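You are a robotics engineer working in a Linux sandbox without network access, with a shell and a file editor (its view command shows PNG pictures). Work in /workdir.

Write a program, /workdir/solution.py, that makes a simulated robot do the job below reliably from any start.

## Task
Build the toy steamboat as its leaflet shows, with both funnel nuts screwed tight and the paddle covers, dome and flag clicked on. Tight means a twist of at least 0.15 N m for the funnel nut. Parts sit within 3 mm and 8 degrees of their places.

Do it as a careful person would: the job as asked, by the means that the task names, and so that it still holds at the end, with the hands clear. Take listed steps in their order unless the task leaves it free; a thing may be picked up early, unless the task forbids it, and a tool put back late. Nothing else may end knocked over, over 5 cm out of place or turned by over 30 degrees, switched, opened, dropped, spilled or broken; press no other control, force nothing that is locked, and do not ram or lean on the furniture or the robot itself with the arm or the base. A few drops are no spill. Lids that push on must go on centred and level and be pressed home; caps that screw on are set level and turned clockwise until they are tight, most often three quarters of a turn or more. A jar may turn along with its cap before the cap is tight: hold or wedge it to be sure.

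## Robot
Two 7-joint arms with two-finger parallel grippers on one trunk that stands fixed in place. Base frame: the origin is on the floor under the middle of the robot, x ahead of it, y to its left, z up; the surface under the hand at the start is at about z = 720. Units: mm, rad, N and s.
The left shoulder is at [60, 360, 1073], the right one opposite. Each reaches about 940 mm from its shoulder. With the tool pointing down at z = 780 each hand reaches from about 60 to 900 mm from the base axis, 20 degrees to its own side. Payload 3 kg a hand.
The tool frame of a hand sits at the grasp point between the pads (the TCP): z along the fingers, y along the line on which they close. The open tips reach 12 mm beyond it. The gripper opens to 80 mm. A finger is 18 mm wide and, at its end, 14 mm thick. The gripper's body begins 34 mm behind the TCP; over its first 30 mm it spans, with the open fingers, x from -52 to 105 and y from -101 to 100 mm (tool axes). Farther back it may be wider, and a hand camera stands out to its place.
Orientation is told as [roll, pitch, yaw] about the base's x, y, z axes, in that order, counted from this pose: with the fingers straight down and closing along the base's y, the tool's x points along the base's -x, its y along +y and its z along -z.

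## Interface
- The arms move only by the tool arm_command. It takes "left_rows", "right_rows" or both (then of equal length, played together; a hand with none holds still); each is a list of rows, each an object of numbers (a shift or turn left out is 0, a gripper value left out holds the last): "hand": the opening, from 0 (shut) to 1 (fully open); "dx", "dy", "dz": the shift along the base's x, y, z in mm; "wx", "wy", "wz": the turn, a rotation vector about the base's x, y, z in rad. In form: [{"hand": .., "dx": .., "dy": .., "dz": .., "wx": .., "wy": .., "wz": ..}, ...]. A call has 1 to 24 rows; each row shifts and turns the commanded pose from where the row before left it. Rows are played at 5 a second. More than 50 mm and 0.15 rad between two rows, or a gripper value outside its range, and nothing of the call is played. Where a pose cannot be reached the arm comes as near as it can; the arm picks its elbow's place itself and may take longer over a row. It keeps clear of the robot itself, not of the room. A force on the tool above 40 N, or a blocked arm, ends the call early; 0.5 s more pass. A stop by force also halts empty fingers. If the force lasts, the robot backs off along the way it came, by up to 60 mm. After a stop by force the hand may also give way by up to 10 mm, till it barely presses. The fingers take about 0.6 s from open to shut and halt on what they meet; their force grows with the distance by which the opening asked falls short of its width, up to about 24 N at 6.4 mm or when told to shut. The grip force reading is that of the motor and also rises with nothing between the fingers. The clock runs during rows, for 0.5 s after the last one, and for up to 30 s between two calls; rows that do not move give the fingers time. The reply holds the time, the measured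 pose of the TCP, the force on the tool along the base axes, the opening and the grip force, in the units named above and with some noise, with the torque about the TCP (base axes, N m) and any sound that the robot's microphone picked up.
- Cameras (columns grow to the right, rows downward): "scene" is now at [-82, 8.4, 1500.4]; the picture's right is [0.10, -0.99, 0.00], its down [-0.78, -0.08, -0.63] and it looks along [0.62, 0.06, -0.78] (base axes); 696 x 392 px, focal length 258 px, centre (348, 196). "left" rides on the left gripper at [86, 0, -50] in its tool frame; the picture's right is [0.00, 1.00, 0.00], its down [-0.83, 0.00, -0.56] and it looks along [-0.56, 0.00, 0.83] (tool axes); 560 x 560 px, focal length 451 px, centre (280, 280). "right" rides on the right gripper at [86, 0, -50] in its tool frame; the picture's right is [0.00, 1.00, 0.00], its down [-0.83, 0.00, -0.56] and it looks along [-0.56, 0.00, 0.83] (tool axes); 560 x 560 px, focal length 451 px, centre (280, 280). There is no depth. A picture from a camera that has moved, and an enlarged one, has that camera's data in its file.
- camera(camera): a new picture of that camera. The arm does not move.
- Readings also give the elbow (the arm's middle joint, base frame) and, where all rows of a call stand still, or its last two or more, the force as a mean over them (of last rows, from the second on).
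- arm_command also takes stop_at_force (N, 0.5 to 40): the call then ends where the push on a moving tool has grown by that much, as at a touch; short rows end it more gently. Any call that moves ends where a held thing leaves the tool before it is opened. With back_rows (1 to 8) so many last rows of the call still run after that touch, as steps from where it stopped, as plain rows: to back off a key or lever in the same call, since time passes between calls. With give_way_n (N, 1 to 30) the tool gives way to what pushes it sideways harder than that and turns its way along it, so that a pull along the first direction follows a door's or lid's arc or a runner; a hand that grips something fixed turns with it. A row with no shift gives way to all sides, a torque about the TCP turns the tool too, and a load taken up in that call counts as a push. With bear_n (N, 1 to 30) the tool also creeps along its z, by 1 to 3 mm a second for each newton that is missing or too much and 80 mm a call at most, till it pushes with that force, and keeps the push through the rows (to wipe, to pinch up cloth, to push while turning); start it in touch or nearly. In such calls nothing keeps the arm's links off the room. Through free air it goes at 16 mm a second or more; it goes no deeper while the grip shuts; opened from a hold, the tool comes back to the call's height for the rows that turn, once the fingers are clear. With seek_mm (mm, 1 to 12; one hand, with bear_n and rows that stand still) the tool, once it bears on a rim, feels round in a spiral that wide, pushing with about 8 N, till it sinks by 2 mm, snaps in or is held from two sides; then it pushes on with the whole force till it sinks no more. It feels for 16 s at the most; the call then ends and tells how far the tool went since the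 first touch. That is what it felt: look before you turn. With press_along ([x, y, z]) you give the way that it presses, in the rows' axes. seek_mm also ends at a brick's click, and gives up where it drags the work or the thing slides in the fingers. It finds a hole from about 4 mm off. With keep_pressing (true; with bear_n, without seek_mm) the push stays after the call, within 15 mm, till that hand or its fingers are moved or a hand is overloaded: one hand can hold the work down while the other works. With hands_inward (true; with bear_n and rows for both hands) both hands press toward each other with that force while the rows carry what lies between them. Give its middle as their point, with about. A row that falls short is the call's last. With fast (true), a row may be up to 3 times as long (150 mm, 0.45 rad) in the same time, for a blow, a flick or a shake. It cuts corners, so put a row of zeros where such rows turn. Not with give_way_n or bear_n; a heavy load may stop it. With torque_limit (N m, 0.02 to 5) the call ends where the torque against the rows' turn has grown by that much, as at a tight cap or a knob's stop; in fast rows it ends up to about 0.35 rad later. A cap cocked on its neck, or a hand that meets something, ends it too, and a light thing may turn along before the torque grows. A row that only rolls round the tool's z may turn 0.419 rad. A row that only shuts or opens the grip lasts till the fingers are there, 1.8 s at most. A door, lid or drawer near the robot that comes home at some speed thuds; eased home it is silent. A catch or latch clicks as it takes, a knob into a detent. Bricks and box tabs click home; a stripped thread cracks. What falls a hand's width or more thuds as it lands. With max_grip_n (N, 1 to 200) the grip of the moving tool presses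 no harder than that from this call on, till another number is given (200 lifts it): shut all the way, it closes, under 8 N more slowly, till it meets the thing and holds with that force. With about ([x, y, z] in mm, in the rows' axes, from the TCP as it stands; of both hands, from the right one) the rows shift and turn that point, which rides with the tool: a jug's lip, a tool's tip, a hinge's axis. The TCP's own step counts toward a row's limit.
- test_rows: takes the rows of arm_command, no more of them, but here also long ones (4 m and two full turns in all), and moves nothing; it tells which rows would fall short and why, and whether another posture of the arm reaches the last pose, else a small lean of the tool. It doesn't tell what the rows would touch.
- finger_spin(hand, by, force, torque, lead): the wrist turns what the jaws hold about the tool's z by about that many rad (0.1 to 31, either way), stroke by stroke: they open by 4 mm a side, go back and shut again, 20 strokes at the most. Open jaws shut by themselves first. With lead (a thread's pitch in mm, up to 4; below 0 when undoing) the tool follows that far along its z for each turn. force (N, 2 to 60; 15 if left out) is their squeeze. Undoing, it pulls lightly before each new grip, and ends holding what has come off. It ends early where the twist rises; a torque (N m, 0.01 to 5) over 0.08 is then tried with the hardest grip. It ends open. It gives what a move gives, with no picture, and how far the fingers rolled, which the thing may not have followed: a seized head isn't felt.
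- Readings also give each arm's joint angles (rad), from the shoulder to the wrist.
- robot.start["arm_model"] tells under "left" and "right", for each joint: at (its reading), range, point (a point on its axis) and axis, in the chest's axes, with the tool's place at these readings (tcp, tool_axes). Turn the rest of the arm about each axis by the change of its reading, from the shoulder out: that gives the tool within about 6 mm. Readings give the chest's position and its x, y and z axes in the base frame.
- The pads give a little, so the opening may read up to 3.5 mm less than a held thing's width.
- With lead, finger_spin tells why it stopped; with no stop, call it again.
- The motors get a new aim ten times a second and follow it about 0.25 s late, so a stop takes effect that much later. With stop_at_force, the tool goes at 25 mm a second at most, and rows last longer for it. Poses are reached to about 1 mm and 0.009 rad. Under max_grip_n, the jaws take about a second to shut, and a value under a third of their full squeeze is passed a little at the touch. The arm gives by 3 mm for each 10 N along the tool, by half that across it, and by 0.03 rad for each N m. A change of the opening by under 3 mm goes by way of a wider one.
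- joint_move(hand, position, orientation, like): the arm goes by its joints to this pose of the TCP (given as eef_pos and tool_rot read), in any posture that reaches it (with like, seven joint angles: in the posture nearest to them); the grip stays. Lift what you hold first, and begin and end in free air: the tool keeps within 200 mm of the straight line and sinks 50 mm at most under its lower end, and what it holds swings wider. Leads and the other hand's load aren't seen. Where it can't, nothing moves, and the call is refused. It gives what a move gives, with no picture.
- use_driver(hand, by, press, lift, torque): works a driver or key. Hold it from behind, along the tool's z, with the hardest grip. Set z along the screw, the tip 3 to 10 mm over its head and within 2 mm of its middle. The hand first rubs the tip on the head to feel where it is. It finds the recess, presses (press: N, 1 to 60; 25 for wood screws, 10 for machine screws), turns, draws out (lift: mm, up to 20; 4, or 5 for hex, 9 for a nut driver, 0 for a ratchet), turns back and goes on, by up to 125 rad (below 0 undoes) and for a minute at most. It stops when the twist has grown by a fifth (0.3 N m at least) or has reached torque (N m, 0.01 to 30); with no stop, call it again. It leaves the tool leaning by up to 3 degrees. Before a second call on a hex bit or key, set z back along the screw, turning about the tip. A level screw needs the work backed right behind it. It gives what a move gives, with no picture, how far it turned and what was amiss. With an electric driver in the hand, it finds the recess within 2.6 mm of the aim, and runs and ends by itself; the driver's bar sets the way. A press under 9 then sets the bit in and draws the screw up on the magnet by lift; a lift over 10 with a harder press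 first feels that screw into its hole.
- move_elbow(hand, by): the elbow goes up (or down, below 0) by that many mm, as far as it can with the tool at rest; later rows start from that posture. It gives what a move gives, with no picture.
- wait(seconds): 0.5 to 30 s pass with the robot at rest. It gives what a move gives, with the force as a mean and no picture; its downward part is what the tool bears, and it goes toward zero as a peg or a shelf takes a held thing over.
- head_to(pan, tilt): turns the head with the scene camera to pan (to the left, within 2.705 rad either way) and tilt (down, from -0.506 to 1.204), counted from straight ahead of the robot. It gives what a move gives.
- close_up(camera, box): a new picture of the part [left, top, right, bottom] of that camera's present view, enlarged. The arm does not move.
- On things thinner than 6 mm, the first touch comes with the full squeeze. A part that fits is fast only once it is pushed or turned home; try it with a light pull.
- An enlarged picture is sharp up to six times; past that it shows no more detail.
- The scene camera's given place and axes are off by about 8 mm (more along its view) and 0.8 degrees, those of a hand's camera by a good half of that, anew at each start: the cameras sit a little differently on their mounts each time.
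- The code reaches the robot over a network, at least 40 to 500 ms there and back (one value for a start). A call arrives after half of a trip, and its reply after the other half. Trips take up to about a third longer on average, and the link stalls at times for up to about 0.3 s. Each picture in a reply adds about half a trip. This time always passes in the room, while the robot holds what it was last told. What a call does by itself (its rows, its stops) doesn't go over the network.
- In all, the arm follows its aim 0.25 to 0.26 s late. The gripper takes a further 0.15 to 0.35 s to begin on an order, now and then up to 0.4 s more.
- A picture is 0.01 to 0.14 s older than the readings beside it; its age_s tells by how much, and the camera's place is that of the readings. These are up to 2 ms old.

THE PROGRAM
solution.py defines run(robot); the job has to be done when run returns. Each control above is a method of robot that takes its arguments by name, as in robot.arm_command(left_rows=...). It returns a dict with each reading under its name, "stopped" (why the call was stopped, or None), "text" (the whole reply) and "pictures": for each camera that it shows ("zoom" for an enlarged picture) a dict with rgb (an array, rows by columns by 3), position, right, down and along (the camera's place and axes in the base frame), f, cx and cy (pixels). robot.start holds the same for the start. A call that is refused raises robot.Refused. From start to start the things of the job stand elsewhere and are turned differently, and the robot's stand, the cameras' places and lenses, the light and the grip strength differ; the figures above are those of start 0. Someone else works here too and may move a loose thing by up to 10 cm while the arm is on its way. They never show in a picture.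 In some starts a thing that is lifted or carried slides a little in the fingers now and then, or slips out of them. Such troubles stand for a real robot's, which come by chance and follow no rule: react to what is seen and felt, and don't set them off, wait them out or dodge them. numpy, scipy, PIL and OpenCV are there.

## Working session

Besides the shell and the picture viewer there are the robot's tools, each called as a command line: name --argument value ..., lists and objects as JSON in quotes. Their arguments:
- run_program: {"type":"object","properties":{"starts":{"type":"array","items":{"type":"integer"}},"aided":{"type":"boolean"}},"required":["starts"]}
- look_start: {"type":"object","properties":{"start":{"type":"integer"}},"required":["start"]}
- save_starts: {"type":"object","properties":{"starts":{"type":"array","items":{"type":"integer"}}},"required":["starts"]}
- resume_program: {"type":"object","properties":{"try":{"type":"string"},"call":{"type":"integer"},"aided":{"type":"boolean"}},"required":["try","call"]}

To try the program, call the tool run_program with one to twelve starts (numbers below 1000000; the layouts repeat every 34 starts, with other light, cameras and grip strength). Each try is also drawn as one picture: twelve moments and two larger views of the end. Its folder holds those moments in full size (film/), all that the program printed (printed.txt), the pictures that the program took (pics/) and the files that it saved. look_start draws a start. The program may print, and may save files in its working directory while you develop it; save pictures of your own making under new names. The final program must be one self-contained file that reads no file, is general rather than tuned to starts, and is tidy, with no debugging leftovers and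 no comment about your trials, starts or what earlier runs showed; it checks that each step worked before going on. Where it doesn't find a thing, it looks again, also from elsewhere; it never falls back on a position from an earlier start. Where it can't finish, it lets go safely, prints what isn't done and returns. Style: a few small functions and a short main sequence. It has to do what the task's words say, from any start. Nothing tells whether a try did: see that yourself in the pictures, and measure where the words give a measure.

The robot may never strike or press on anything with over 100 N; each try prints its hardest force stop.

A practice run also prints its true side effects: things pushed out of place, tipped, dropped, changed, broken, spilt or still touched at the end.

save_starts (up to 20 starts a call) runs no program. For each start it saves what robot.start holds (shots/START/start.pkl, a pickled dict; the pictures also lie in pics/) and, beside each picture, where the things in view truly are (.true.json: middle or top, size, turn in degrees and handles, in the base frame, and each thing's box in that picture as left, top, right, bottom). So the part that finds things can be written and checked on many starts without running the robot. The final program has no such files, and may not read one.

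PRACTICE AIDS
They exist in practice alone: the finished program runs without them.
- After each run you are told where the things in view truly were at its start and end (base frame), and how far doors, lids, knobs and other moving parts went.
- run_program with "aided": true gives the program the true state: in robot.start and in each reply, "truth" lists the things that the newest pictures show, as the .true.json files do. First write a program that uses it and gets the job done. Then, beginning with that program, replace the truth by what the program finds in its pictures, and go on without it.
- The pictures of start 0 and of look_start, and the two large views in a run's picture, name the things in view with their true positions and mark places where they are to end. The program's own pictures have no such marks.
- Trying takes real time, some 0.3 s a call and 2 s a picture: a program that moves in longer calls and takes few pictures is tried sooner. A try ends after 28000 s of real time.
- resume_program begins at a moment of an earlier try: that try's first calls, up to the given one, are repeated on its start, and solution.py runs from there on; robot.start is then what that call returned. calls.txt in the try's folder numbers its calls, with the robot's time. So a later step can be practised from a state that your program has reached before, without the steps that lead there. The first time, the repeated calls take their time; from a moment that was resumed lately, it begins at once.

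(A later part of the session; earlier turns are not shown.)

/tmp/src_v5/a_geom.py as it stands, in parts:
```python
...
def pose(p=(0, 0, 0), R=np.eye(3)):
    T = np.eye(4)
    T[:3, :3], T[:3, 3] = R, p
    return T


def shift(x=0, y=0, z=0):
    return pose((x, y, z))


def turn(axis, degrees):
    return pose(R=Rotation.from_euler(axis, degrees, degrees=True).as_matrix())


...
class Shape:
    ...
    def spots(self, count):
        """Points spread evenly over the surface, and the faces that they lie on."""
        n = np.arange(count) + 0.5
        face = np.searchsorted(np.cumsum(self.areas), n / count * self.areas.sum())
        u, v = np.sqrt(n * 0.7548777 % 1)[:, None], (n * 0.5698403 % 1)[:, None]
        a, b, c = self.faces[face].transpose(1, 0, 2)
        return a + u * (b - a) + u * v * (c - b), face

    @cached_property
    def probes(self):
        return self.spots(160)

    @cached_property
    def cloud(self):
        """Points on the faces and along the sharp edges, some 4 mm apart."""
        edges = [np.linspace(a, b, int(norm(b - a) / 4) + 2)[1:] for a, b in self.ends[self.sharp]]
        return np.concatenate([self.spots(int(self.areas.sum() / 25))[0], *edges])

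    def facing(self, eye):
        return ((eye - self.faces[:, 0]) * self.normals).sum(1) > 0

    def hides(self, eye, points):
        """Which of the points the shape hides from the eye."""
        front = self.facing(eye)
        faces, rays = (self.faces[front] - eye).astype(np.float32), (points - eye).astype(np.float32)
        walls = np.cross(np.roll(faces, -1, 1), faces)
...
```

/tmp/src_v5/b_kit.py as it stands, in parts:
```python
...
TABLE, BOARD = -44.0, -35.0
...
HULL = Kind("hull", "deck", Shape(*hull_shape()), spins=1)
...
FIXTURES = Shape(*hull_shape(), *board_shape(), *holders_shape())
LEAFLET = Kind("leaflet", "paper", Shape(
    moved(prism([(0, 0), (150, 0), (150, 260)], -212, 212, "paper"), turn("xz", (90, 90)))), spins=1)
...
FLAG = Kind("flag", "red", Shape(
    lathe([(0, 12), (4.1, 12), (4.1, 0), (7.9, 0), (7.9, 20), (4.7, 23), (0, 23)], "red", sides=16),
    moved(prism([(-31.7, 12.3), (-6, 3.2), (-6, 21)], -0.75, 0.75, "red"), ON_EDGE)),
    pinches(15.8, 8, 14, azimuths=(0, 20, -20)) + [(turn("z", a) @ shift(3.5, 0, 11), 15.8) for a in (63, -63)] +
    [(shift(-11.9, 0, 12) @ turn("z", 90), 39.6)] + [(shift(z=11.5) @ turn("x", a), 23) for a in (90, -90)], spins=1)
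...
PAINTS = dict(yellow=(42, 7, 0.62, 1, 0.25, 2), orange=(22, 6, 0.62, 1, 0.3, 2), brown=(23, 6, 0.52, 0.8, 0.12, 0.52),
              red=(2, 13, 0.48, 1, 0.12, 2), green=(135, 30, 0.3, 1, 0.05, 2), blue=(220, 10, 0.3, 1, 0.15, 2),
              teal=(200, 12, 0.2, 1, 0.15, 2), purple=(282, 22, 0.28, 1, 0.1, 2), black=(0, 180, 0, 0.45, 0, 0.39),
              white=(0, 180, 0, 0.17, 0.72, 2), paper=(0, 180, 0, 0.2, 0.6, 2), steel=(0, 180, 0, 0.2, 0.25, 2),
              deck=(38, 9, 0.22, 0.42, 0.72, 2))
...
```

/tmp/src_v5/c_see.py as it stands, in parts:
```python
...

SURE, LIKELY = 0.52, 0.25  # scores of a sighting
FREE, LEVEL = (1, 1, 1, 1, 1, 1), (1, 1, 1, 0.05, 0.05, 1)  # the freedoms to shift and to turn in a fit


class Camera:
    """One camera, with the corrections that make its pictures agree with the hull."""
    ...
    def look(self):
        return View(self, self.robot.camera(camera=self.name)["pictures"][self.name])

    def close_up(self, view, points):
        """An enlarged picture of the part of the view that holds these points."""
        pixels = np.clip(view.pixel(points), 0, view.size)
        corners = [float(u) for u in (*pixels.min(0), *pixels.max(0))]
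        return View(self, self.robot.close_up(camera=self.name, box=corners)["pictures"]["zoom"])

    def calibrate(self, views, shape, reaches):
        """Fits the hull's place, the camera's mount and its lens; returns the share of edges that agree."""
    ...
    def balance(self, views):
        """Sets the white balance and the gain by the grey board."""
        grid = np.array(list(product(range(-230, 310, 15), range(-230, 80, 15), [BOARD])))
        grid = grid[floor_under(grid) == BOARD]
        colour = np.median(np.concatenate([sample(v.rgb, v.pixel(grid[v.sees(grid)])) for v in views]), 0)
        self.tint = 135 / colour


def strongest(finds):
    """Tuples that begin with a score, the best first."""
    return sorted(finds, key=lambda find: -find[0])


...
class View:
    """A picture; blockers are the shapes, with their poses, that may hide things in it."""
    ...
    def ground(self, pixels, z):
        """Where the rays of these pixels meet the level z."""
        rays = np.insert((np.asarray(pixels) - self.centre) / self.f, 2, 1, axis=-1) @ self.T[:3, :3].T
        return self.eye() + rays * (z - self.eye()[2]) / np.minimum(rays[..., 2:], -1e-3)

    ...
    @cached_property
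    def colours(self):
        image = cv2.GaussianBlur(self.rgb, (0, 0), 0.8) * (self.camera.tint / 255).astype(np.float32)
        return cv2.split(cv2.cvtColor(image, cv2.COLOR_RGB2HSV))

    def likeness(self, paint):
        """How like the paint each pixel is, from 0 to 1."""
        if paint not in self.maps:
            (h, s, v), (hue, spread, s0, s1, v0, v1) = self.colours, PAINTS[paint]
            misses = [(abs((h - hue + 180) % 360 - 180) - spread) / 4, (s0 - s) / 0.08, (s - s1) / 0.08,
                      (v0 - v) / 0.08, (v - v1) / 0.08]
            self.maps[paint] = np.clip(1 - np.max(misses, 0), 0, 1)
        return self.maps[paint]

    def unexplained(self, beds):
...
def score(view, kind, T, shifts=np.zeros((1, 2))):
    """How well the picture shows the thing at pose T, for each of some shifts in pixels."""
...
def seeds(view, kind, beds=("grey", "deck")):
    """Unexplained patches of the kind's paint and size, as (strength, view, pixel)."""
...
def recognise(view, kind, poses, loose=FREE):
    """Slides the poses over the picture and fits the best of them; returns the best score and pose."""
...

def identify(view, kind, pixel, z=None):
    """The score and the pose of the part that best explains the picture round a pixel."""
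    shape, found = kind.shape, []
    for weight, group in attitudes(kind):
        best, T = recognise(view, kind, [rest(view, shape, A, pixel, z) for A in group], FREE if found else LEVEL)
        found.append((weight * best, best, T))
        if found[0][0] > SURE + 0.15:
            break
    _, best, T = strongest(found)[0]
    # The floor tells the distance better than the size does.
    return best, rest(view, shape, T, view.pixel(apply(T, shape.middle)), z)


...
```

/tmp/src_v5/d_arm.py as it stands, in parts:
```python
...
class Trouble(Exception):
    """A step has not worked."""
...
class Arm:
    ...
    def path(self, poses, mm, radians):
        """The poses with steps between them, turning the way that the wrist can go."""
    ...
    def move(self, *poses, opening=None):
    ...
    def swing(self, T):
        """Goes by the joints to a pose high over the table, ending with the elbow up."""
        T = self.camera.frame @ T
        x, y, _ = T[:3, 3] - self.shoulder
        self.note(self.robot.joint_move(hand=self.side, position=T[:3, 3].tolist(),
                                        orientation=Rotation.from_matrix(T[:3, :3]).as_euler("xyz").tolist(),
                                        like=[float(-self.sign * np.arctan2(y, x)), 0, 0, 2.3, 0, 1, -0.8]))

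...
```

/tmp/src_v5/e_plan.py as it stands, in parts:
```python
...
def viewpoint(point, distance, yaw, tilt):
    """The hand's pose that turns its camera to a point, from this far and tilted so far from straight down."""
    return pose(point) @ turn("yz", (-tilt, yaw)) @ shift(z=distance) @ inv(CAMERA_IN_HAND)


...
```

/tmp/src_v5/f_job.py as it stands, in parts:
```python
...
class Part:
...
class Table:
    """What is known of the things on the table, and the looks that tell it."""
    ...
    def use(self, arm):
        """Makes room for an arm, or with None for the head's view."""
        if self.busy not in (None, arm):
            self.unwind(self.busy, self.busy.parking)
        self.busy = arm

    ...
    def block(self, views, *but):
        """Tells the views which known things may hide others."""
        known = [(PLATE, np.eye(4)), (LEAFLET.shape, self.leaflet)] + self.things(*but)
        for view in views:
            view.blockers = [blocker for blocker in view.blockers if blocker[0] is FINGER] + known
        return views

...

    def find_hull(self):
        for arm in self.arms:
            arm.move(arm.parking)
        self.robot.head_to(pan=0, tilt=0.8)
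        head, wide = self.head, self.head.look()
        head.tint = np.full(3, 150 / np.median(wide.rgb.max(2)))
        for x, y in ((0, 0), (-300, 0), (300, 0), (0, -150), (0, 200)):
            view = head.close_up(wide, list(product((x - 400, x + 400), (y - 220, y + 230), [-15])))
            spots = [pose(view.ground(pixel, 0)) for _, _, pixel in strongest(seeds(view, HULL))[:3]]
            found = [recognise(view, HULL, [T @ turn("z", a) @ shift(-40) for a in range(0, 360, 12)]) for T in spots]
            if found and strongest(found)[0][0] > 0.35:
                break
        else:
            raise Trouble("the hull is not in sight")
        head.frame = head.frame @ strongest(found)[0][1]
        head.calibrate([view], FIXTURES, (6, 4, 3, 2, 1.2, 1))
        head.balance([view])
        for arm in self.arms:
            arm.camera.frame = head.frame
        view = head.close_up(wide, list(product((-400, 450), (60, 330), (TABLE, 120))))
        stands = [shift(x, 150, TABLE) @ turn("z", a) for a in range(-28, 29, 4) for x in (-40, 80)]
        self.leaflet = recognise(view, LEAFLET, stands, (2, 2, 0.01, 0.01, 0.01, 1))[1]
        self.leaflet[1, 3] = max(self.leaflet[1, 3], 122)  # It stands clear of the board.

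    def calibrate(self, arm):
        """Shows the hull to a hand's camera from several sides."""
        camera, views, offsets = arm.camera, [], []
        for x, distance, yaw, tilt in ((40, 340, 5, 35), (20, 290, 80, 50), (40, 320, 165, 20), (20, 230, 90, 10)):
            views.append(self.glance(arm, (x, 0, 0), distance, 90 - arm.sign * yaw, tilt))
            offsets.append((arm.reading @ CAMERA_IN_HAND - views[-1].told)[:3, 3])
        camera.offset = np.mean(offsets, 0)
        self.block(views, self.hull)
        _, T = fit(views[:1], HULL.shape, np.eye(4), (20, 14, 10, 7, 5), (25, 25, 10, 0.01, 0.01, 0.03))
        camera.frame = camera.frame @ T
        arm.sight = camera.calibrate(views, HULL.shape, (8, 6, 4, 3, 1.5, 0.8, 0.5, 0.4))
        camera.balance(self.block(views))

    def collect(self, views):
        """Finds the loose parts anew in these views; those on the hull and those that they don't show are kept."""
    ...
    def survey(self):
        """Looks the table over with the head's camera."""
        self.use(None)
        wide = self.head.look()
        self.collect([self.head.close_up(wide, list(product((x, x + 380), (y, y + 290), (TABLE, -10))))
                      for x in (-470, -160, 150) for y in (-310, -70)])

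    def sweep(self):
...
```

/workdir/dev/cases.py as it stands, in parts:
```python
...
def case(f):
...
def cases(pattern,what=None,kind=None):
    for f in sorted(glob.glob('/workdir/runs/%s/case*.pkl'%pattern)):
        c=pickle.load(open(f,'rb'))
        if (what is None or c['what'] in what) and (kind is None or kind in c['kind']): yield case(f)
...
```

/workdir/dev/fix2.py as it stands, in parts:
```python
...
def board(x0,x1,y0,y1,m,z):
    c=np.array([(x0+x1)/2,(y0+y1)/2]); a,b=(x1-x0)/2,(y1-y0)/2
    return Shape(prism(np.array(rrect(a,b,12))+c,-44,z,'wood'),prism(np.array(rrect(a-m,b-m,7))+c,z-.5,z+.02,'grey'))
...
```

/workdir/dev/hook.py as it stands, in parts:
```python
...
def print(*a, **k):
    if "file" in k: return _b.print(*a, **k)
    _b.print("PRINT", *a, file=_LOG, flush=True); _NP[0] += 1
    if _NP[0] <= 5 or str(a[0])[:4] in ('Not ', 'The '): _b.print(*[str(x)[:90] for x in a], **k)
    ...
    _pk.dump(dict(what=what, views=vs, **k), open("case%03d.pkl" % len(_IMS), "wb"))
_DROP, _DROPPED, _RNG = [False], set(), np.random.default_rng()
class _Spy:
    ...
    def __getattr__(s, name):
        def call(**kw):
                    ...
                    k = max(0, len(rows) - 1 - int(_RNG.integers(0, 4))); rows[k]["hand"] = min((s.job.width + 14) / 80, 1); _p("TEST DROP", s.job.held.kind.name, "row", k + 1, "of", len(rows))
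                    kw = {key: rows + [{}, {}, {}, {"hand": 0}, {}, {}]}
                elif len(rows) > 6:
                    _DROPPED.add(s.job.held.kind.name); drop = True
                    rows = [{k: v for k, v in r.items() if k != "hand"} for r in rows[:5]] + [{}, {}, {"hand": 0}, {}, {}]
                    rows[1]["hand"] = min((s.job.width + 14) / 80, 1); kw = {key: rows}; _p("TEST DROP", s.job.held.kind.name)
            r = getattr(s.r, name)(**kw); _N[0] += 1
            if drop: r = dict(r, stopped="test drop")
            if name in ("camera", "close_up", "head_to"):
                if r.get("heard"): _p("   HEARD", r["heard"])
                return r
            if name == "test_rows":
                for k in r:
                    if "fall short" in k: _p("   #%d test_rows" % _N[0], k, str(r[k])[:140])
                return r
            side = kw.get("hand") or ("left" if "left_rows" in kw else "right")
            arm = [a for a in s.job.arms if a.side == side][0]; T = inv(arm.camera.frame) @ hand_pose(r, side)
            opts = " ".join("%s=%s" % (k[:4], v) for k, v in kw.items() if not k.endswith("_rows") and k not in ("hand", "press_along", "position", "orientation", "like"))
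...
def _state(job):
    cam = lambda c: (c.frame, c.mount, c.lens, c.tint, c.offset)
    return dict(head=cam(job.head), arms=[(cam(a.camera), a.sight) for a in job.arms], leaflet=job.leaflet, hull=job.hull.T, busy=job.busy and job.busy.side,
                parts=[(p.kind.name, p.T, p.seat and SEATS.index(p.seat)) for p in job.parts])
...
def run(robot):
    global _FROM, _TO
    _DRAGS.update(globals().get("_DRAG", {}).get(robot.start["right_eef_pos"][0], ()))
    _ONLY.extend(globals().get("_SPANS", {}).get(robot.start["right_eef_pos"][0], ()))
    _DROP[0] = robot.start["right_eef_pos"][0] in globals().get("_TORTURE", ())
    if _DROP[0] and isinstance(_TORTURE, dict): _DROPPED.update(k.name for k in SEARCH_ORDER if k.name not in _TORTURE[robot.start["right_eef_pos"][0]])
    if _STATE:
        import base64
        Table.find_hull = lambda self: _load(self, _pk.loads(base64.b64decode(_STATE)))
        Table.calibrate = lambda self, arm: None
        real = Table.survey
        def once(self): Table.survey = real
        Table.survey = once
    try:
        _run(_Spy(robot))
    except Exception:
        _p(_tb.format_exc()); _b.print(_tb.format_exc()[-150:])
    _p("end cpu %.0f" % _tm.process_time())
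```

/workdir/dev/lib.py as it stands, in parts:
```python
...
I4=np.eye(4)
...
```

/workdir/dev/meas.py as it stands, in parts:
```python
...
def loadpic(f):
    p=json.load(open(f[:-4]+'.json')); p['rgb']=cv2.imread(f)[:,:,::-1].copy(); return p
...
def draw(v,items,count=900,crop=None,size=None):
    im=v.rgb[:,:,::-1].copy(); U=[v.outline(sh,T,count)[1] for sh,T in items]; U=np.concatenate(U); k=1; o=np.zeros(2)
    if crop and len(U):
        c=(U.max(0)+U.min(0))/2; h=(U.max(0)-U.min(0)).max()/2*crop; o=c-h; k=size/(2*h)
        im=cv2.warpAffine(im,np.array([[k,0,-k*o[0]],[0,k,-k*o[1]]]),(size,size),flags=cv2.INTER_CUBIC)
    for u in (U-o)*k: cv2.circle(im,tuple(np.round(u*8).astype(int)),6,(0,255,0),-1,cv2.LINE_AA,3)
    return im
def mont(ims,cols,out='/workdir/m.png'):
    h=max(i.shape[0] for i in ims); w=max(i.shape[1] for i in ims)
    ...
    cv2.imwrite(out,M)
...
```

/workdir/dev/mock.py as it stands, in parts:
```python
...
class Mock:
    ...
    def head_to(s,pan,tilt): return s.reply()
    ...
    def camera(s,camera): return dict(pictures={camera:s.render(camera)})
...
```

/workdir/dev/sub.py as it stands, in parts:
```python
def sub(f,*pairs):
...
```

View /workdir/m.png

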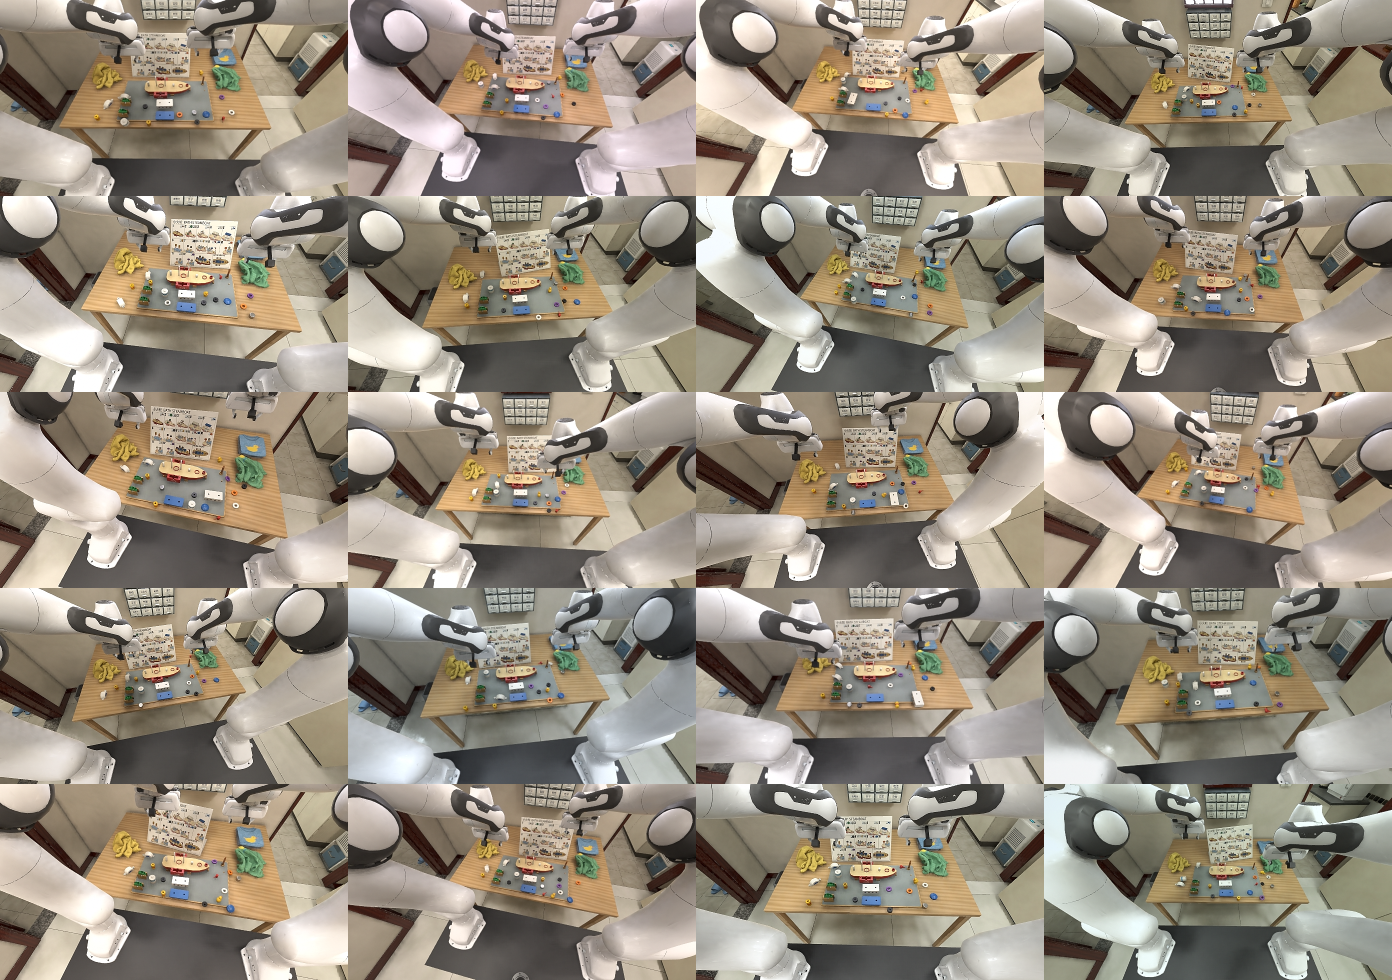

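```bash
cd /workdir; export OMP_NUM_THREADS=1; grep -n "colours\|\.maps" src/*.py dev/mock.py dev/hook.py | cut -c1-140; sed -n 1,22p src/a_geom.py; python - <<'E'
exec(open('dev/sub.py').read())
sub('c_see.py',('''    @cached_property
    def colours(self):
        image = cv2.GaussianBlur(self.rgb, (0, 0), 0.8) * (self.camera.tint / 255).astype(np.float32)
        return cv2.split(cv2.cvtColor(image, cv2.COLOR_RGB2HSV))

    def likeness(self, paint):
        """How like the paint each pixel is, from 0 to 1."""
        if paint not in self.maps:
            (h, s, v), (hue, spread, s0, s1, v0, v1) = self.colours, PAINTS[paint]
''','''    def colours(self):
        image = cv2.GaussianBlur(self.rgb, (0, 0), 0.8) * (self.camera.tint / 255).astype(np.float32)
        return cv2.split(cv2.cvtColor(image, cv2.COLOR_RGB2HSV))

    def likeness(self, paint):
        """How like the paint each pixel is, from 0 to 1."""
        if (key := (paint, *self.camera.tint)) not in self.maps:
            (h, s, v), (hue, spread, s0, s1, v0, v1) = self.colours(), PAINTS[paint]
'''),('''            self.maps[paint] = np.clip(1 - np.max(misses, 0), 0, 1)
        return self.maps[paint]
''','''            self.maps[key] = np.clip(1 - np.max(misses, 0), 0, 1)
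        return self.maps[key]
'''),('''def identify(view, kind, pixel, z=None):
''','''def hull_in(view):
    """The hull's pose in a picture of unknown brightness and colour cast, or None."""
    found = [(0, None)]
    for gain, green, blue in product((150, 190), (0, 0.07, -0.07), (0, 0.12, -0.12, 0.24)):
        view.camera.tint = np.array([1 - blue, 1 + green, 1 + blue]) * gain / np.median(view.rgb.max(2))
        for _, _, pixel in strongest(seeds(view, HULL))[:3]:
            poses = [pose(view.ground(pixel, 0)) @ turn("z", a) @ shift(-40) for a in range(0, 360, 12)]
            found = strongest(found + [recognise(view, HULL, poses)])
            if found[0][0] > SURE:
                return found[0][1]
    return found[0][1] if found[0][0] > 0.35 else None


def identify(view, kind, pixel, z=None):
'''))
E
cat > /tmp/h3.py <<'E'
exec(open('/workdir/dev/cases.py').read())
import os
runs=['023_start15','023_start8','022_start1','022_start16']
def alter(p,g): 
    p=dict(p); p['rgb']=np.clip(p['rgb']*np.array(g)+np.random.normal(0,2,p['rgb'].shape),0,255).astype(np.uint8); return p
for g in ([1,1,1],[.5]*3,[1.3]*3,[1.6]*3,[2.2]*3,[1.1,1,.88],[.88,1,1.15],[1,1.1,1],[1,.9,1]):
    out=[]
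    for run in runs:
        head=Camera(None,'scene',shift(600,0,764)@turn('z',-90))
        view=View(head,alter(loadpic('/workdir/runs/'+run+'/pics/006_zoom.png'),g)); t=time.time()
        T=hull_in(view); out.append('%s %.0fs'%('None' if T is None else '%d %d %.2f'%(*T[:2,3],score(view,HULL,T)[0]),time.time()-t))
    print(g,out)
E
python /tmp/h3.py; ls runs/019_start6/pics | head -12 | tr '\n' ' '; grep calib runs/019_start6/log.txt
```

```text
src/a_geom.py:3:Every part has a small mesh model that is fitted to the edges and colours of the pictures. All places are told in
src/a_geom.py:76:    faces, colours = [], []
src/a_geom.py:80:        colours += [paint] * 2 * len(a)
src/a_geom.py:81:    return np.concatenate(faces), np.array(colours)
src/a_geom.py:133:        for triangles, colours in pieces:
src/a_geom.py:143:            paints += list(colours[solid])
src/c_see.py:66:        self.blockers, self.maps = [], {}
src/c_see.py:128:    def colours(self):
src/c_see.py:134:        if paint not in self.maps:
src/c_see.py:135:            (h, s, v), (hue, spread, s0, s1, v0, v1) = self.colours, PAINTS[paint]
src/c_see.py:138:            self.maps[paint] = np.clip(1 - np.max(misses, 0), 0, 1)
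src/c_see.py:139:        return self.maps[paint]
src/c_see.py:374:    return U if best > 0.5 or best and support > 0.33 else None  # A glaring picture shows edges, but no colours.
"""Builds the toy steamboat.

Every part has a small mesh model that is fitted to the edges and colours of the pictures. All places are told in
the hull's frame (x to the bow, z up, origin on the deck in the ballast ring), to which each camera is calibrated.
The hand's frame has its origin at the TCP, z toward the wrist, y along the jaws and the camera on its -x side.
"""
from copy import copy
from dataclasses import dataclass
from functools import cache, cached_property
from itertools import chain, cycle, product

import cv2
import numpy as np
from numpy.linalg import inv, norm
from scipy.spatial import cKDTree
from scipy.spatial.transform import Rotation

# ---------------------------------------------------------------- poses and meshes

UP = np.array([0.0, 0.0, 1.0])


[1, 1, 1] ['50 68 0.85 0s', '-146 -64 0.82 0s', '-88 -10 0.73 0s', '-106 -72 0.75 0s']
[0.5, 0.5, 0.5] ['50 68 0.83 0s', '-146 -65 0.80 0s', '-88 -10 0.66 0s', '-106 -72 0.74 0s']
[1.3, 1.3, 1.3] ['50 68 0.79 1s', '-146 -64 0.73 0s', '-89 -11 0.75 0s', '-106 -72 0.76 2s']
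[1.6, 1.6, 1.6] ['50 68 0.72 3s', '-146 -64 0.78 0s', '-88 -9 0.13 3s', '-106 -72 0.80 0s']
[2.2, 2.2, 2.2] ['None 3s', '-147 -63 0.12 2s', 'None 2s', '-106 -73 0.11 3s']
[1.1, 1, 0.88] ['49 68 0.80 4s', '-146 -64 0.68 0s', '-88 -10 0.79 0s', '-106 -72 0.80 0s']
[0.88, 1, 1.15] ['49 68 0.77 0s', '-146 -65 0.80 0s', '-88 -10 0.87 1s', '-106 -72 0.75 0s']
[1, 1.1, 1] ['50 68 0.86 1s', '-146 -65 0.76 0s', '-88 -10 0.69 1s', '-106 -72 0.79 1s']
[1, 0.9, 1] ['50 68 0.83 0s', '-146 -64 0.79 1s', '-88 -10 0.66 0s', '-106 -72 0.75 0s']
leaflet [-87.4 147.7 -43.9 | -0.0 0.1 -2] calib right 0.61 [628.1 95.4 764.3 | 0.2 -0.0 -90] [ 5.8 -2.5  1.5] 1.0003 [1.17, 1.16, 1.26]
leaflet [-87.4 147.7 -43.9 | -0.0 0.1 -2] calib left 0.44 [628.6 95.2 764.1 | -0.1 0.1 -90] [1.5 1.4 5.4] 1.0007 [0.53, 0.53, 0.53]ls: cannot access 'runs/019_start6/pics': No such file or directory
```

```bash
cd /workdir; export OMP_NUM_THREADS=1; cat > /tmp/h4.py <<'E'
exec(open('/workdir/dev/cases.py').read())
def survey(c,g):
    views=c['views']; cam=views[0].camera
    for v in views: v.camera=cam; v.rgb=np.clip(v.rgb*g+np.random.normal(0,1.5*(g<1),v.rgb.shape),0,255).astype(np.uint8)
    t=Table.__new__(Table); t.hull=Part(HULL,I4); t.parts=[]; t.leaflet=[T for s,T in views[0].blockers if s is LEAFLET.shape][0]
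    cam.balance(t.block(views)); t.collect(views); return t.parts,cam.tint
for run in sys.argv[1:]:
    f='/workdir/runs/%s/case000.pkl'%run; ref,_=survey(case(f),1.0)
    for g in (.5,1.3,1.6,2.0):
        P,tint=survey(case(f),g)
        miss=[p.kind.name for p in ref if not any(q.kind is p.kind and norm(q.middle-p.middle)<20 for q in P)]
        ghost=[p.kind.name for p in P if not any(q.kind is p.kind and norm(q.middle-p.middle)<20 for q in ref)]
        print(run,g,tint,'miss',miss,'ghost',ghost,flush=True)
E
(python /tmp/h4.py 023_start8 > /tmp/h4.out &) ; python /tmp/h4.py 022_start15; sleep 3; cat /tmp/h4.out
```

```text
022_start15 0.5 [1.93 2.18 2.45] miss [] ghost []
022_start15 1.3 [0.73 0.83 0.94] miss ['cabin', 'paddle cover', 'orange lifebuoy'] ghost ['cabin', 'paddle cover']
022_start15 1.6 [0.6  0.67 0.76] miss ['funnel nut', 'orange lifebuoy'] ghost ['funnel nut']
022_start15 2.0 [0.53 0.54 0.61] miss ['cabin', 'wheelhouse', 'paddle cover', 'duck', 'funnel nut', 'orange lifebuoy', 'white lifebuoy'] ghost ['paddle cover', 'funnel nut']
023_start8 0.5 [2.5  2.37 2.45] miss [] ghost []
023_start8 1.3 [0.96 0.91 0.93] miss [] ghost []
023_start8 1.6 [0.78 0.73 0.76] miss [] ghost []
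023_start8 2.0 [0.62 0.58 0.61] miss ['cabin', 'wheelhouse', 'duck', 'white lifebuoy'] ghost ['duck']
```

```bash
cd /workdir; export OMP_NUM_THREADS=1; cat > /tmp/h5.py <<'E'
exec(open('/workdir/dev/cases.py').read())
import os
rng=np.random.default_rng(0)
runs=[r for r in sorted(glob.glob('/workdir/runs/02[23]_start*')) if os.path.exists(r+'/pics/006_zoom.png')]
for reaches in ((6,4,3,2,1.2,1),(16,12,9,6,4,3,2,1.2,1),(24,16,12,9,6,4,3,2,1.2,1)):
  for g,off in ((1,0),(1,14),(2.4,14)):
    ok=n=0
    for run in runs:
        head=Camera(None,'scene',shift(600,0,764)@turn('z',-90)); p=loadpic(run+'/pics/006_zoom.png'); view=View(head,p)
        F=head.frame=head.frame@hull_in(view); head.calibrate([view],FIXTURES,(6,4,3,2,1.2,1)); P=FIXTURES.corners; ref=view.pixel(P)
        p['rgb']=np.clip(p['rgb']*float(g),0,255).astype(np.uint8)
        for k in range(3 if off else 1):
            head=Camera(None,'scene',F@pose(rng.normal(0,1,3)*off*[1,1,.5])); view=View(head,p); head.calibrate([view],FIXTURES,reaches)
            n+=1; ok+=norm(view.pixel(P)-ref,axis=1).max()<1.5
    print(reaches,g,off,ok,n,flush=True)
E
python /tmp/h5.py
```

```text
(6, 4, 3, 2, 1.2, 1) 1 0 12 12
(6, 4, 3, 2, 1.2, 1) 1 14 23 36
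(6, 4, 3, 2, 1.2, 1) 2.4 14 5 36
(16, 12, 9, 6, 4, 3, 2, 1.2, 1) 1 0 12 12
(16, 12, 9, 6, 4, 3, 2, 1.2, 1) 1 14 33 36
(16, 12, 9, 6, 4, 3, 2, 1.2, 1) 2.4 14 10 36
(24, 16, 12, 9, 6, 4, 3, 2, 1.2, 1) 1 0 12 12
(24, 16, 12, 9, 6, 4, 3, 2, 1.2, 1) 1 14 34 36
(24, 16, 12, 9, 6, 4, 3, 2, 1.2, 1) 2.4 14 6 36
```

```bash
cd /workdir; export OMP_NUM_THREADS=1; python - <<'E'
exec(open('dev/sub.py').read())
s=open('src/f_job.py').read()
a=s.index('    def find_hull(self):'); b=s.index('    def calibrate(self, arm):')
sub('f_job.py',(s[a:b],'''    def take_bearings(self, camera):
        """Finds the hull and the leaflet with a camera that overlooks the table; returns whether it sees them well."""
        wide = camera.look()
        for x, y in ((0, 0), (-300, 0), (300, 0), (0, -150), (0, 200)):
            view = camera.close_up(wide, list(product((x - 400, x + 400), (y - 220, y + 230), [-15])))
            if (T := hull_in(view)) is not None:
                break
        else:
            return False
        camera.frame = camera.frame @ T
        camera.calibrate([view], FIXTURES, (6, 4, 3, 2, 1.2, 1))
        camera.balance([view])
        for arm in self.arms:
            arm.camera.frame = camera.frame
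        view = camera.close_up(wide, list(product((-400, 450), (60, 330), (TABLE, 120))))
        stands = [shift(x, 150, TABLE) @ turn("z", a) for a in range(-28, 29, 4) for x in (-40, 80)]
        self.leaflet = recognise(view, LEAFLET, stands, (2, 2, 0.01, 0.01, 0.01, 1))[1]
        self.leaflet[1, 3] = max(self.leaflet[1, 3], 122)  # It stands clear of the board.
        return camera.tint.min() > GLARE

    def find_hull(self):
        """Looks for the hull with the head's camera or, if that is of no use, with those of the hands."""
        for arm in self.arms:
            arm.move(arm.parking)
        self.robot.head_to(pan=0, tilt=0.8)
        if self.take_bearings(self.head):
            return
        self.head = None
        for arm in self.arms:
            arm.swing(viewpoint((0, 40, 0), 560, 90, 34))
            seen = self.take_bearings(arm.camera)
            arm.swing(arm.parking)
            if seen:
                return
        raise Trouble("the hull is not in sight")

'''),('''        self.use(None)
        wide = self.head.look()
        self.collect([self.head.close_up(wide, list(product((x, x + 380), (y, y + 290), (TABLE, -10))))
                      for x in (-470, -160, 150) for y in (-310, -70)])
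''','''        if self.head:
            self.use(None)
            wide = self.head.look()
            self.collect([self.head.close_up(wide, list(product((x, x + 380), (y, y + 290), (TABLE, -10))))
                          for x in (-470, -160, 150) for y in (-310, -70)])
'''))
sub('c_see.py',('''SURE, LIKELY = 0.52, 0.25  # scores of a sighting
''','''SURE, LIKELY = 0.52, 0.25  # scores of a sighting
GLARE = 0.65  # a picture that has to be dimmed more than this has lost its light colours
'''))
s=open('dev/hook.py').read()
s=s.replace('''            if name in ("camera", "close_up", "head_to"):
''','''            if name in ("camera", "close_up") and kw["camera"] == "scene" and _GAIN[0]:
                for p in r["pictures"].values(): p["rgb"] = np.clip(p["rgb"] * _GAIN[0], 0, 255).astype(np.uint8)
            if name in ("camera", "close_up", "head_to"):
''').replace("_DROP, _DROPPED, _RNG = [False],","_GAIN = [0]\n_DROP, _DROPPED, _RNG = [False],").replace("head=cam(job.head),","head=cam(job.head or job.arms[0].camera),").replace('''    _DROP[0] = robot.start''','''    _GAIN[0] = globals().get("_GLARE", {}).get(robot.start["right_eef_pos"][0], float(_os.environ.get("GLARE", 0)))
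    _DROP[0] = robot.start''')
open('dev/hook.py','w').write(s)
E
./build.sh dev; (TROUBLE=slide,drop,move,lie timeout 550 python dev/mock.py 4 > /tmp/mock4.out 2>&1 &) ; GLARE=2.6 timeout 550 python dev/mock.py 5 2>&1 | tail -8; sleep 20; cat /tmp/mock4.out; head -12 /tmp/mock5/log.txt | cut -c1-170
```

```text
a ballast is not in sight
a ballast is not in sight
the ballast is no longer where it was
The steamboat is built.
mock: 96s real, 706s sim; not seated: []
The steamboat is built.
mock: 82s real, 736s sim; not seated: []
   #1 3s r 13 [600.0 -220.0 316.0 | -0.0 0.0 110] F[0. 0. 0.] o80.0  q[0. 0. 1. 0. 0. 0. 0.]  
   #2 6s l 10 [-600.0 -220.0 316.0 | -0.0 0.0 70] F[0. 0. 0.] o80.0  q[0. 0. 0. 0. 0. 0. 0.]  
   #10 9s r joint_move [-0.0 -187.3 414.0 | -0.2 0.0 90] F[0. 0. 0.] o80.0  q[0. 0. 0. 0. 0. 0. 0.]  
   #14 12s r joint_move [695.9 -248.7 316.6 | -0.0 -0.0 110] F[0. 0. 0.] o80.0  q[0. 0. 0. 0. 0. 0. 0.]  
   #17 16s r 18 [49.4 -107.9 229.7 | 0.8 0.1 95] F[0. 0. 0.] o80.0  q[0. 0. 0. 0. 0. 0. 0.]  
   #21 19s r 15 [143.9 -21.8 161.7 | 2.7 15.6 170] F[0. 0. 0.] o80.0  q[0. 0. 0. 0. 0. 0. 0.]  
   #25 23s r 17 [49.9 37.0 231.1 | 13.7 -3.7 -105] F[0. 0. 0.] o80.0  q[0. 0. 0. 0. 0. 0. 0.]  
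   #29 27s r 16 [2.0 -0.0 145.6 | 0.0 -24.2 -180] F[0. 0. 0.] o80.0  q[0. 0. 1. 0. 0. 0. 0.]  
leaflet [-19.1 122.0 -44.0 | -0.0 -0.0 0] calib right 0.69 [628.0 95.5 764.4 | -0.0 0.0 -90] [-0.  0. -0.] 1.0000 [1.0, 1.0, 1.0]
   #32 29s r 11 [150.0 -130.0 220.0 | 0.0 0.0 135] F[0. 0. 0.] o80.0  q[0. 0. 1. 0. 0. 0. 0.]  
   #33 32s r joint_move [695.4 -248.3 315.5 | 0.0 0.0 110] F[0. 0. 0.] o80.0  q[0. 0. 0. 0. 0. 0. 0.]  
   #36 36s l 16 [30.6 -107.9 229.7 | 0.8 -0.1 85] F[0. 0. 0.] o80.0  q[0. 0. 0. 0. 0. 0. 0.]  
```

```bash
cd /workdir; awk '/== seat 15/,/== seat 16/' runs/023_start2/log.txt | cut -c1-175 | sed 's/ q\[[^]]*\]//'; for r in runs/02[123]_start*; do echo $r $(grep -E "INSPECT (flag|duck)" $r/log.txt | sed -E 's/ INSPECT (....) (OK|BAD).*astray ([0-9.]+).*/\1 \3/' | tr '\n' ' '); done; ls runs/023_start2 | grep -v -E "^(o|case|state)[0-9]"
```

```text
== seat 15 flag after call 894 cpu 125
 plan flag seat  right take [424.0 -16.0 -28.0 | 0.1 -0.1 18] put [174.7 2.2 82.0 | 0.0 -0.0 -179] w16 0.1s
   #897 1508s r 19 [435.7 -12.3 40.4 | -0.3 0.1 75] F[-0.2  0.2 -0. ] o31.7   
   #900 1511s r 11 [423.9 -15.7 22.0 | 0.0 0.1 18] F[ 0.5 -0.1 -0.7] o31.7   
 refit flag  [422.6 -18.1 -44.2 | -0.0 -0.0 -162] moved 2.5 sup 0.64 sc 0.89 0.84 img 77
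 plan flag seat  right take [422.6 -18.1 -28.0 | -0.0 -0.0 18] put [174.7 2.2 82.0 | 0.0 -0.0 -179] w16 0.0s
   #903 1512s r 4 [421.4 -18.6 22.0 | 0.0 0.1 18] F[ 0.1 -0.1 -0.4] o31.7   
   #904 1514s r 6 [423.2 -18.2 1.9 | 0.0 0.1 18] F[-0.5 -0.1  0.3] o31.7 stop=5  
   #905 1515s r 1 [423.2 -18.3 1.9 | 0.0 0.1 18] F[ 0.5 -0.  -0.6] o31.7 stop=5  
   #906 1516s r 1 [423.2 -18.2 1.9 | 0.0 0.1 18] F[ 0.3 -0.8  0.3] o31.7 stop=5  
   #907 1517s r 1 [423.2 -18.2 1.9 | 0.0 0.1 18] F[-0.3 -0.1 -0.5] o31.7 stop=5  
   #908 1517s r 1 [423.3 -18.2 1.9 | -0.0 -0.2 18] F[-0.2  0.4  0.6] o31.7 stop=5  
   #909 1520s r 8 [423.0 -17.7 -26.8 | -0.0 -0.2 18] F[-0.4  0.3 -0.1] o31.7 stop=5  
   #910 1521s r 3 [423.0 -17.6 -26.9 | -0.0 -0.2 18] F[-0.1  0.2  0.6] o15.3   
   #911 1524s r 8 [422.0 -18.6 8.1 | -0.0 -0.2 18] F[-0.9  0.   1.2] o15.3 stop=7  
   #913 1529s r 24 part [173.6 1.0 93.4 | -0.2 0.2 1] F[-0.4 -0.1  0.4] o15.3   
 in hand flag slip [0.1 -0.2 0.6 | 0.0 0.3 7] sup 0.61 sc 0.71 img 78
 hull 1.4 -0.6 -0.0 0.91
   #916 1531s r 4 part [173.8 2.2 93.7 | -0.2 -0.1 1] F[0.6 0.1 0. ] o15.3   
 in hand flag slip [0.1 -0.1 0.1 | 0.1 0.2 -1] sup 0.62 sc 0.75 img 79
 hull 1.4 -0.4 -0.0 0.85
   #918 1533s r 4 part [174.0 2.2 80.2 | 0.1 -0.3 1] F[-0.5 -0.1 -0.5] o15.3 stop=5  
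   #919 1535s r 8 part [174.5 2.3 67.1 | 0.1 -0.3 1] F[ 0.5 -0.4  0. ] o15.3 stop=5 row 8 (right hand): TOUCH {'heard': 'snap'}
   #920 1537s r 11 part [173.8 2.6 67.0 | -0.1 0.1 1] F[-0.2 -0.1  0.7] o15.3 stop=12 row 6 (right hand): TOUCH 
   #921 1539s r 3 [174.7 1.0 83.3 | 0.0 0.8 175] F[-1.  -0.2 -0.7] o31.5   
   #922 1541s r 7 [175.6 -0.2 102.3 | 0.0 0.8 175] F[ 1.   1.2 -0.3] o31.5 stop=6  
   #923 1542s r 2 [175.9 -0.2 131.3 | 0.0 0.8 174] F[0.5 0.1 0.1] o31.5   
   #926 1544s r 10 [159.6 0.8 151.6 | 0.2 -0.0 -135] F[ 0.2 -0.  -0.3] o31.5   
 hull 1.3 -0.7 -0.0 1.00
 INSPECT flag OK off [0.1 0.9 0.4] astray 1.09 sup 0.59 sc 0.76 0.87 img 80
== seat 16 orange lifebuoy after call 927 cpu 127
runs/021_start10 duck 0.40 flag 0.22 duck 0.54 flag 0.47
runs/021_start11 duck 0.57 flag 0.53 duck 0.28 flag 0.22
runs/021_start13 duck 0.43 flag 0.31 duck 0.53 flag 0.38
runs/021_start19 duck 0.46 flag 0.42 duck 0.28 flag 0.28
runs/021_start5 duck 0.60
runs/021_start7 duck 0.49 flag 0.16 duck 0.19 flag 0.37
runs/022_start1 duck 0.23 flag 0.53 duck 0.29 flag 0.53
runs/022_start12 duck 0.69 flag 0.53 duck 0.34 flag 0.27
runs/022_start15 duck 0.65 flag 0.40 duck 0.47 flag 0.47
runs/022_start16 duck 0.41
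runs/022_start17 duck 0.65 flag 0.52 duck 0.38 flag 0.54
runs/022_start2 duck 0.46 flag 0.15 duck 0.49 flag 0.37
runs/022_start8 duck 0.74 flag 0.29 duck 0.41 flag 0.40
runs/022_start9 duck 0.56 flag 0.22 duck 0.30 flag 0.22
runs/023_start15
runs/023_start2 duck 0.27 flag 1.09 duck 0.37 flag 0.96
runs/023_start8 duck 0.49 flag 0.10 duck 0.37 flag 0.35
runs/023_start9 duck 0.50 flag 0.24 duck 0.42 flag 0.32
calls.txt
film
film.png
log.txt
pics
printed.txt
solution.py
```

```bash
cd /workdir; export OMP_NUM_THREADS=1; grep -h -E "in hand (flag|duck)" runs/02[0-3]_start*/log.txt | sed -E 's/ in hand //; s/ sc.*//; s/slip //' | sort | awk '{printf "%s; ", $0} END {print ""}' | cut -c1-4500; cat > /tmp/v2.py <<'E'
exec(open('/workdir/dev/cases.py').read())
ims=[]
c=case('/workdir/runs/023_start2/case078.pkl'); v=c['views'][0]
for g in (c['grasp'],c['out']): ims.append(draw(v,[(FLAG.shape,c['hand']@inv(g))],count=200,crop=1.6,size=400))
c=case('/workdir/runs/023_start2/case080.pkl')
for v in c['views']: ims.append(draw(v,[(FLAG.shape,c['end'])],count=200,crop=1.6,size=400))
mont(ims,4,scale=0.8)
E
python /tmp/v2.py
```

```text
duck [-0.1 -0.1 0.6 | 0.0 0.0 0] sup 0.66; duck [-0.1 -0.2 -0.2 | -0.0 -0.1 1] sup 0.67; duck [-0.1 -0.2 0.1 | -0.0 0.2 1] sup 0.67; duck [-0.1 0.3 0.3 | 0.1 0.2 0] sup 0.68; duck [-0.2 -0.7 -0.0 | -0.1 0.1 -0] sup 0.61; duck [-0.2 0.0 -0.6 | -0.0 0.2 -0] sup 0.63; duck [-0.4 -0.2 -0.1 | -0.1 0.1 0] sup 0.64; duck [-0.4 0.4 0.4 | 0.2 0.1 0] sup 0.72; duck [0.0 -0.0 0.9 | 0.0 0.2 -0] sup 0.69; duck [0.0 -0.1 -0.2 | 0.1 -0.0 -0] sup 0.64; duck [0.0 -0.1 0.2 | 0.1 -0.1 -0] sup 0.62; duck [0.0 -0.5 0.5 | -0.0 0.0 0] sup 0.69; duck [0.0 0.1 1.1 | -0.0 -0.1 0] sup 0.66; duck [0.0 0.3 -0.0 | -0.1 -0.3 -0] sup 0.68; duck [0.0 0.8 0.3 | 0.1 0.1 -1] sup 0.65; duck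 [0.1 -0.0 0.3 | 0.0 -0.1 -0] sup 0.65; duck [0.1 -0.2 -0.3 | -0.1 -0.2 1] sup 0.68; duck [0.1 0.1 0.7 | 0.0 -0.2 -0] sup 0.67; duck [0.2 -0.1 0.1 | 0.0 -0.2 0] sup 0.68; flag [-0.0 -0.1 0.1 | 0.1 0.1 -0] sup 0.61; flag [-0.0 -0.8 -0.5 | -0.2 -0.3 1] sup 0.61; flag [-0.0 0.0 0.2 | -0.1 0.1 -1] sup 0.46; flag [-0.0 0.1 -0.1 | -0.0 0.1 0] sup 0.62; flag [-0.0 0.2 0.5 | 0.1 -0.0 3] sup 0.60; flag [-0.0 0.6 0.6 | 0.1 -0.1 0] sup 0.62; flag [-0.1 -0.0 -0.0 | 0.0 0.2 -0] sup 0.62; flag [-0.1 -0.1 -0.1 | 0.0 -0.1 0] sup 0.65; flag [-0.1 -0.1 0.0 | -0.0 0.0 -0] sup 0.63; flag [-0.1 -0.1 0.3 | 0.0 0.0 -1] sup 0.61; flag [-0.1 -0.1 0.4 | -0.0 0.2 0] sup 0.62; flag [-0.1 0.0 -0.1 | 0.0 0.0 -0] sup 0.62; flag [-0.1 0.0 -0.3 | 0.0 0.1 -0] sup 0.62; flag [-0.1 0.0 0.2 | 0.1 -0.1 0] sup 0.64; flag [-0.1 0.1 -0.3 | 0.0 0.2 -0] sup 0.58; flag [-0.1 0.1 0.3 | 0.1 0.1 -0] sup 0.61; flag [-0.1 0.2 -0.2 | -0.0 0.2 -0] sup 0.61; flag [-0.1 0.2 0.0 | 0.0 0.2 0] sup 0.62; flag [-0.1 0.3 -0.4 | 0.1 0.1 -0] sup 0.62; flag [-0.2 0.4 0.4 | 0.0 0.4 -2] sup 0.60; flag [-1.8 -0.4 1.1 | 0.1 3.9 -0] sup 0.59; flag [-2.0 0.4 1.8 | -0.4 -0.2 -4] sup 0.62; flag [0.0 -0.1 0.1 | -0.0 -0.1 -0] sup 0.62; flag [0.0 -0.1 0.3 | 0.1 0.2 -4] sup 0.62; flag [0.0 -0.2 0.3 | -0.0 0.0 0] sup 0.61; flag [0.0 -0.2 0.3 | 0.0 0.1 -0] sup 0.60; flag [0.0 -0.4 0.5 | 0.0 0.1 -0] sup 0.61; flag [0.0 0.0 -0.2 | 0.0 0.1 -2] sup 0.47; flag [0.0 0.2 0.2 | 0.0 0.1 0] sup 0.61; flag [0.0 0.2 0.3 | -0.0 0.1 0] sup 0.62; flag [0.0 0.3 0.1 | -0.0 -0.0 -0] sup 0.61; flag [0.0 0.3 0.4 | 0.0 0.2 -3] sup 0.62; flag [0.0 0.5 0.9 | 0.1 -0.1 -1] sup 0.64; flag [0.1 -0.0 0.1 | 0.1 -0.0 0] sup 0.61; flag [0.1 -0.1 0.1 | -0.0 -0.0 1] sup 0.45; flag [0.1 -0.1 0.1 | 0.1 0.2 -1] sup 0.62; flag [0.1 -0.2 0.6 | 0.0 0.3 7] sup 0.61; flag [0.1 -0.6 0.8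 | -0.2 -0.1 -0] sup 0.63; flag [0.1 0.1 0.4 | -0.0 0.0 0] sup 0.43; flag [0.1 0.2 0.1 | -0.0 -0.0 0] sup 0.45; flag [0.1 0.2 0.2 | 0.0 -0.4 -1] sup 0.60; flag [0.1 0.3 1.1 | -0.0 0.0 -3] sup 0.60; flag [0.1 0.4 0.9 | -0.0 0.1 -1] sup 0.43; flag [0.1 0.4 1.1 | -0.1 0.2 -2] sup 0.63; flag [0.1 0.5 0.1 | -0.0 -0.1 -0] sup 0.60; flag [0.1 0.5 1.0 | 0.0 0.0 1] sup 0.67; flag [0.2 -0.1 0.3 | -0.1 -0.4 -0] sup 0.62; flag [0.2 -0.2 0.1 | 0.1 -0.7 2] sup 0.61; flag [0.2 -0.3 -0.0 | -0.2 -0.3 -1] sup 0.60; flag [0.2 0.1 0.1 | 0.1 -0.4 1] sup 0.59; flag [0.2 0.5 -0.9 | 0.1 -0.3 -0] sup 0.55; flag [0.2 0.6 -0.3 | 0.2 -0.0 -0] sup 0.56; flag [0.3 -0.1 0.1 | -0.1 -0.3 -3] sup 0.60; flag [0.3 0.3 1.1 | 0.1 -0.0 0] sup 0.56; flag [0.4 -0.2 0.5 | 0.1 -0.6 3] sup 0.54; flag [0.4 0.3 0.3 | 0.1 -0.5 1] sup 0.56; flag [0.6 0.4 0.4 | -0.2 0.8 -7] sup 0.45; flag [2.6 -0.2 -1.4 | -0.1 0.8 5] sup 0.51; 
```

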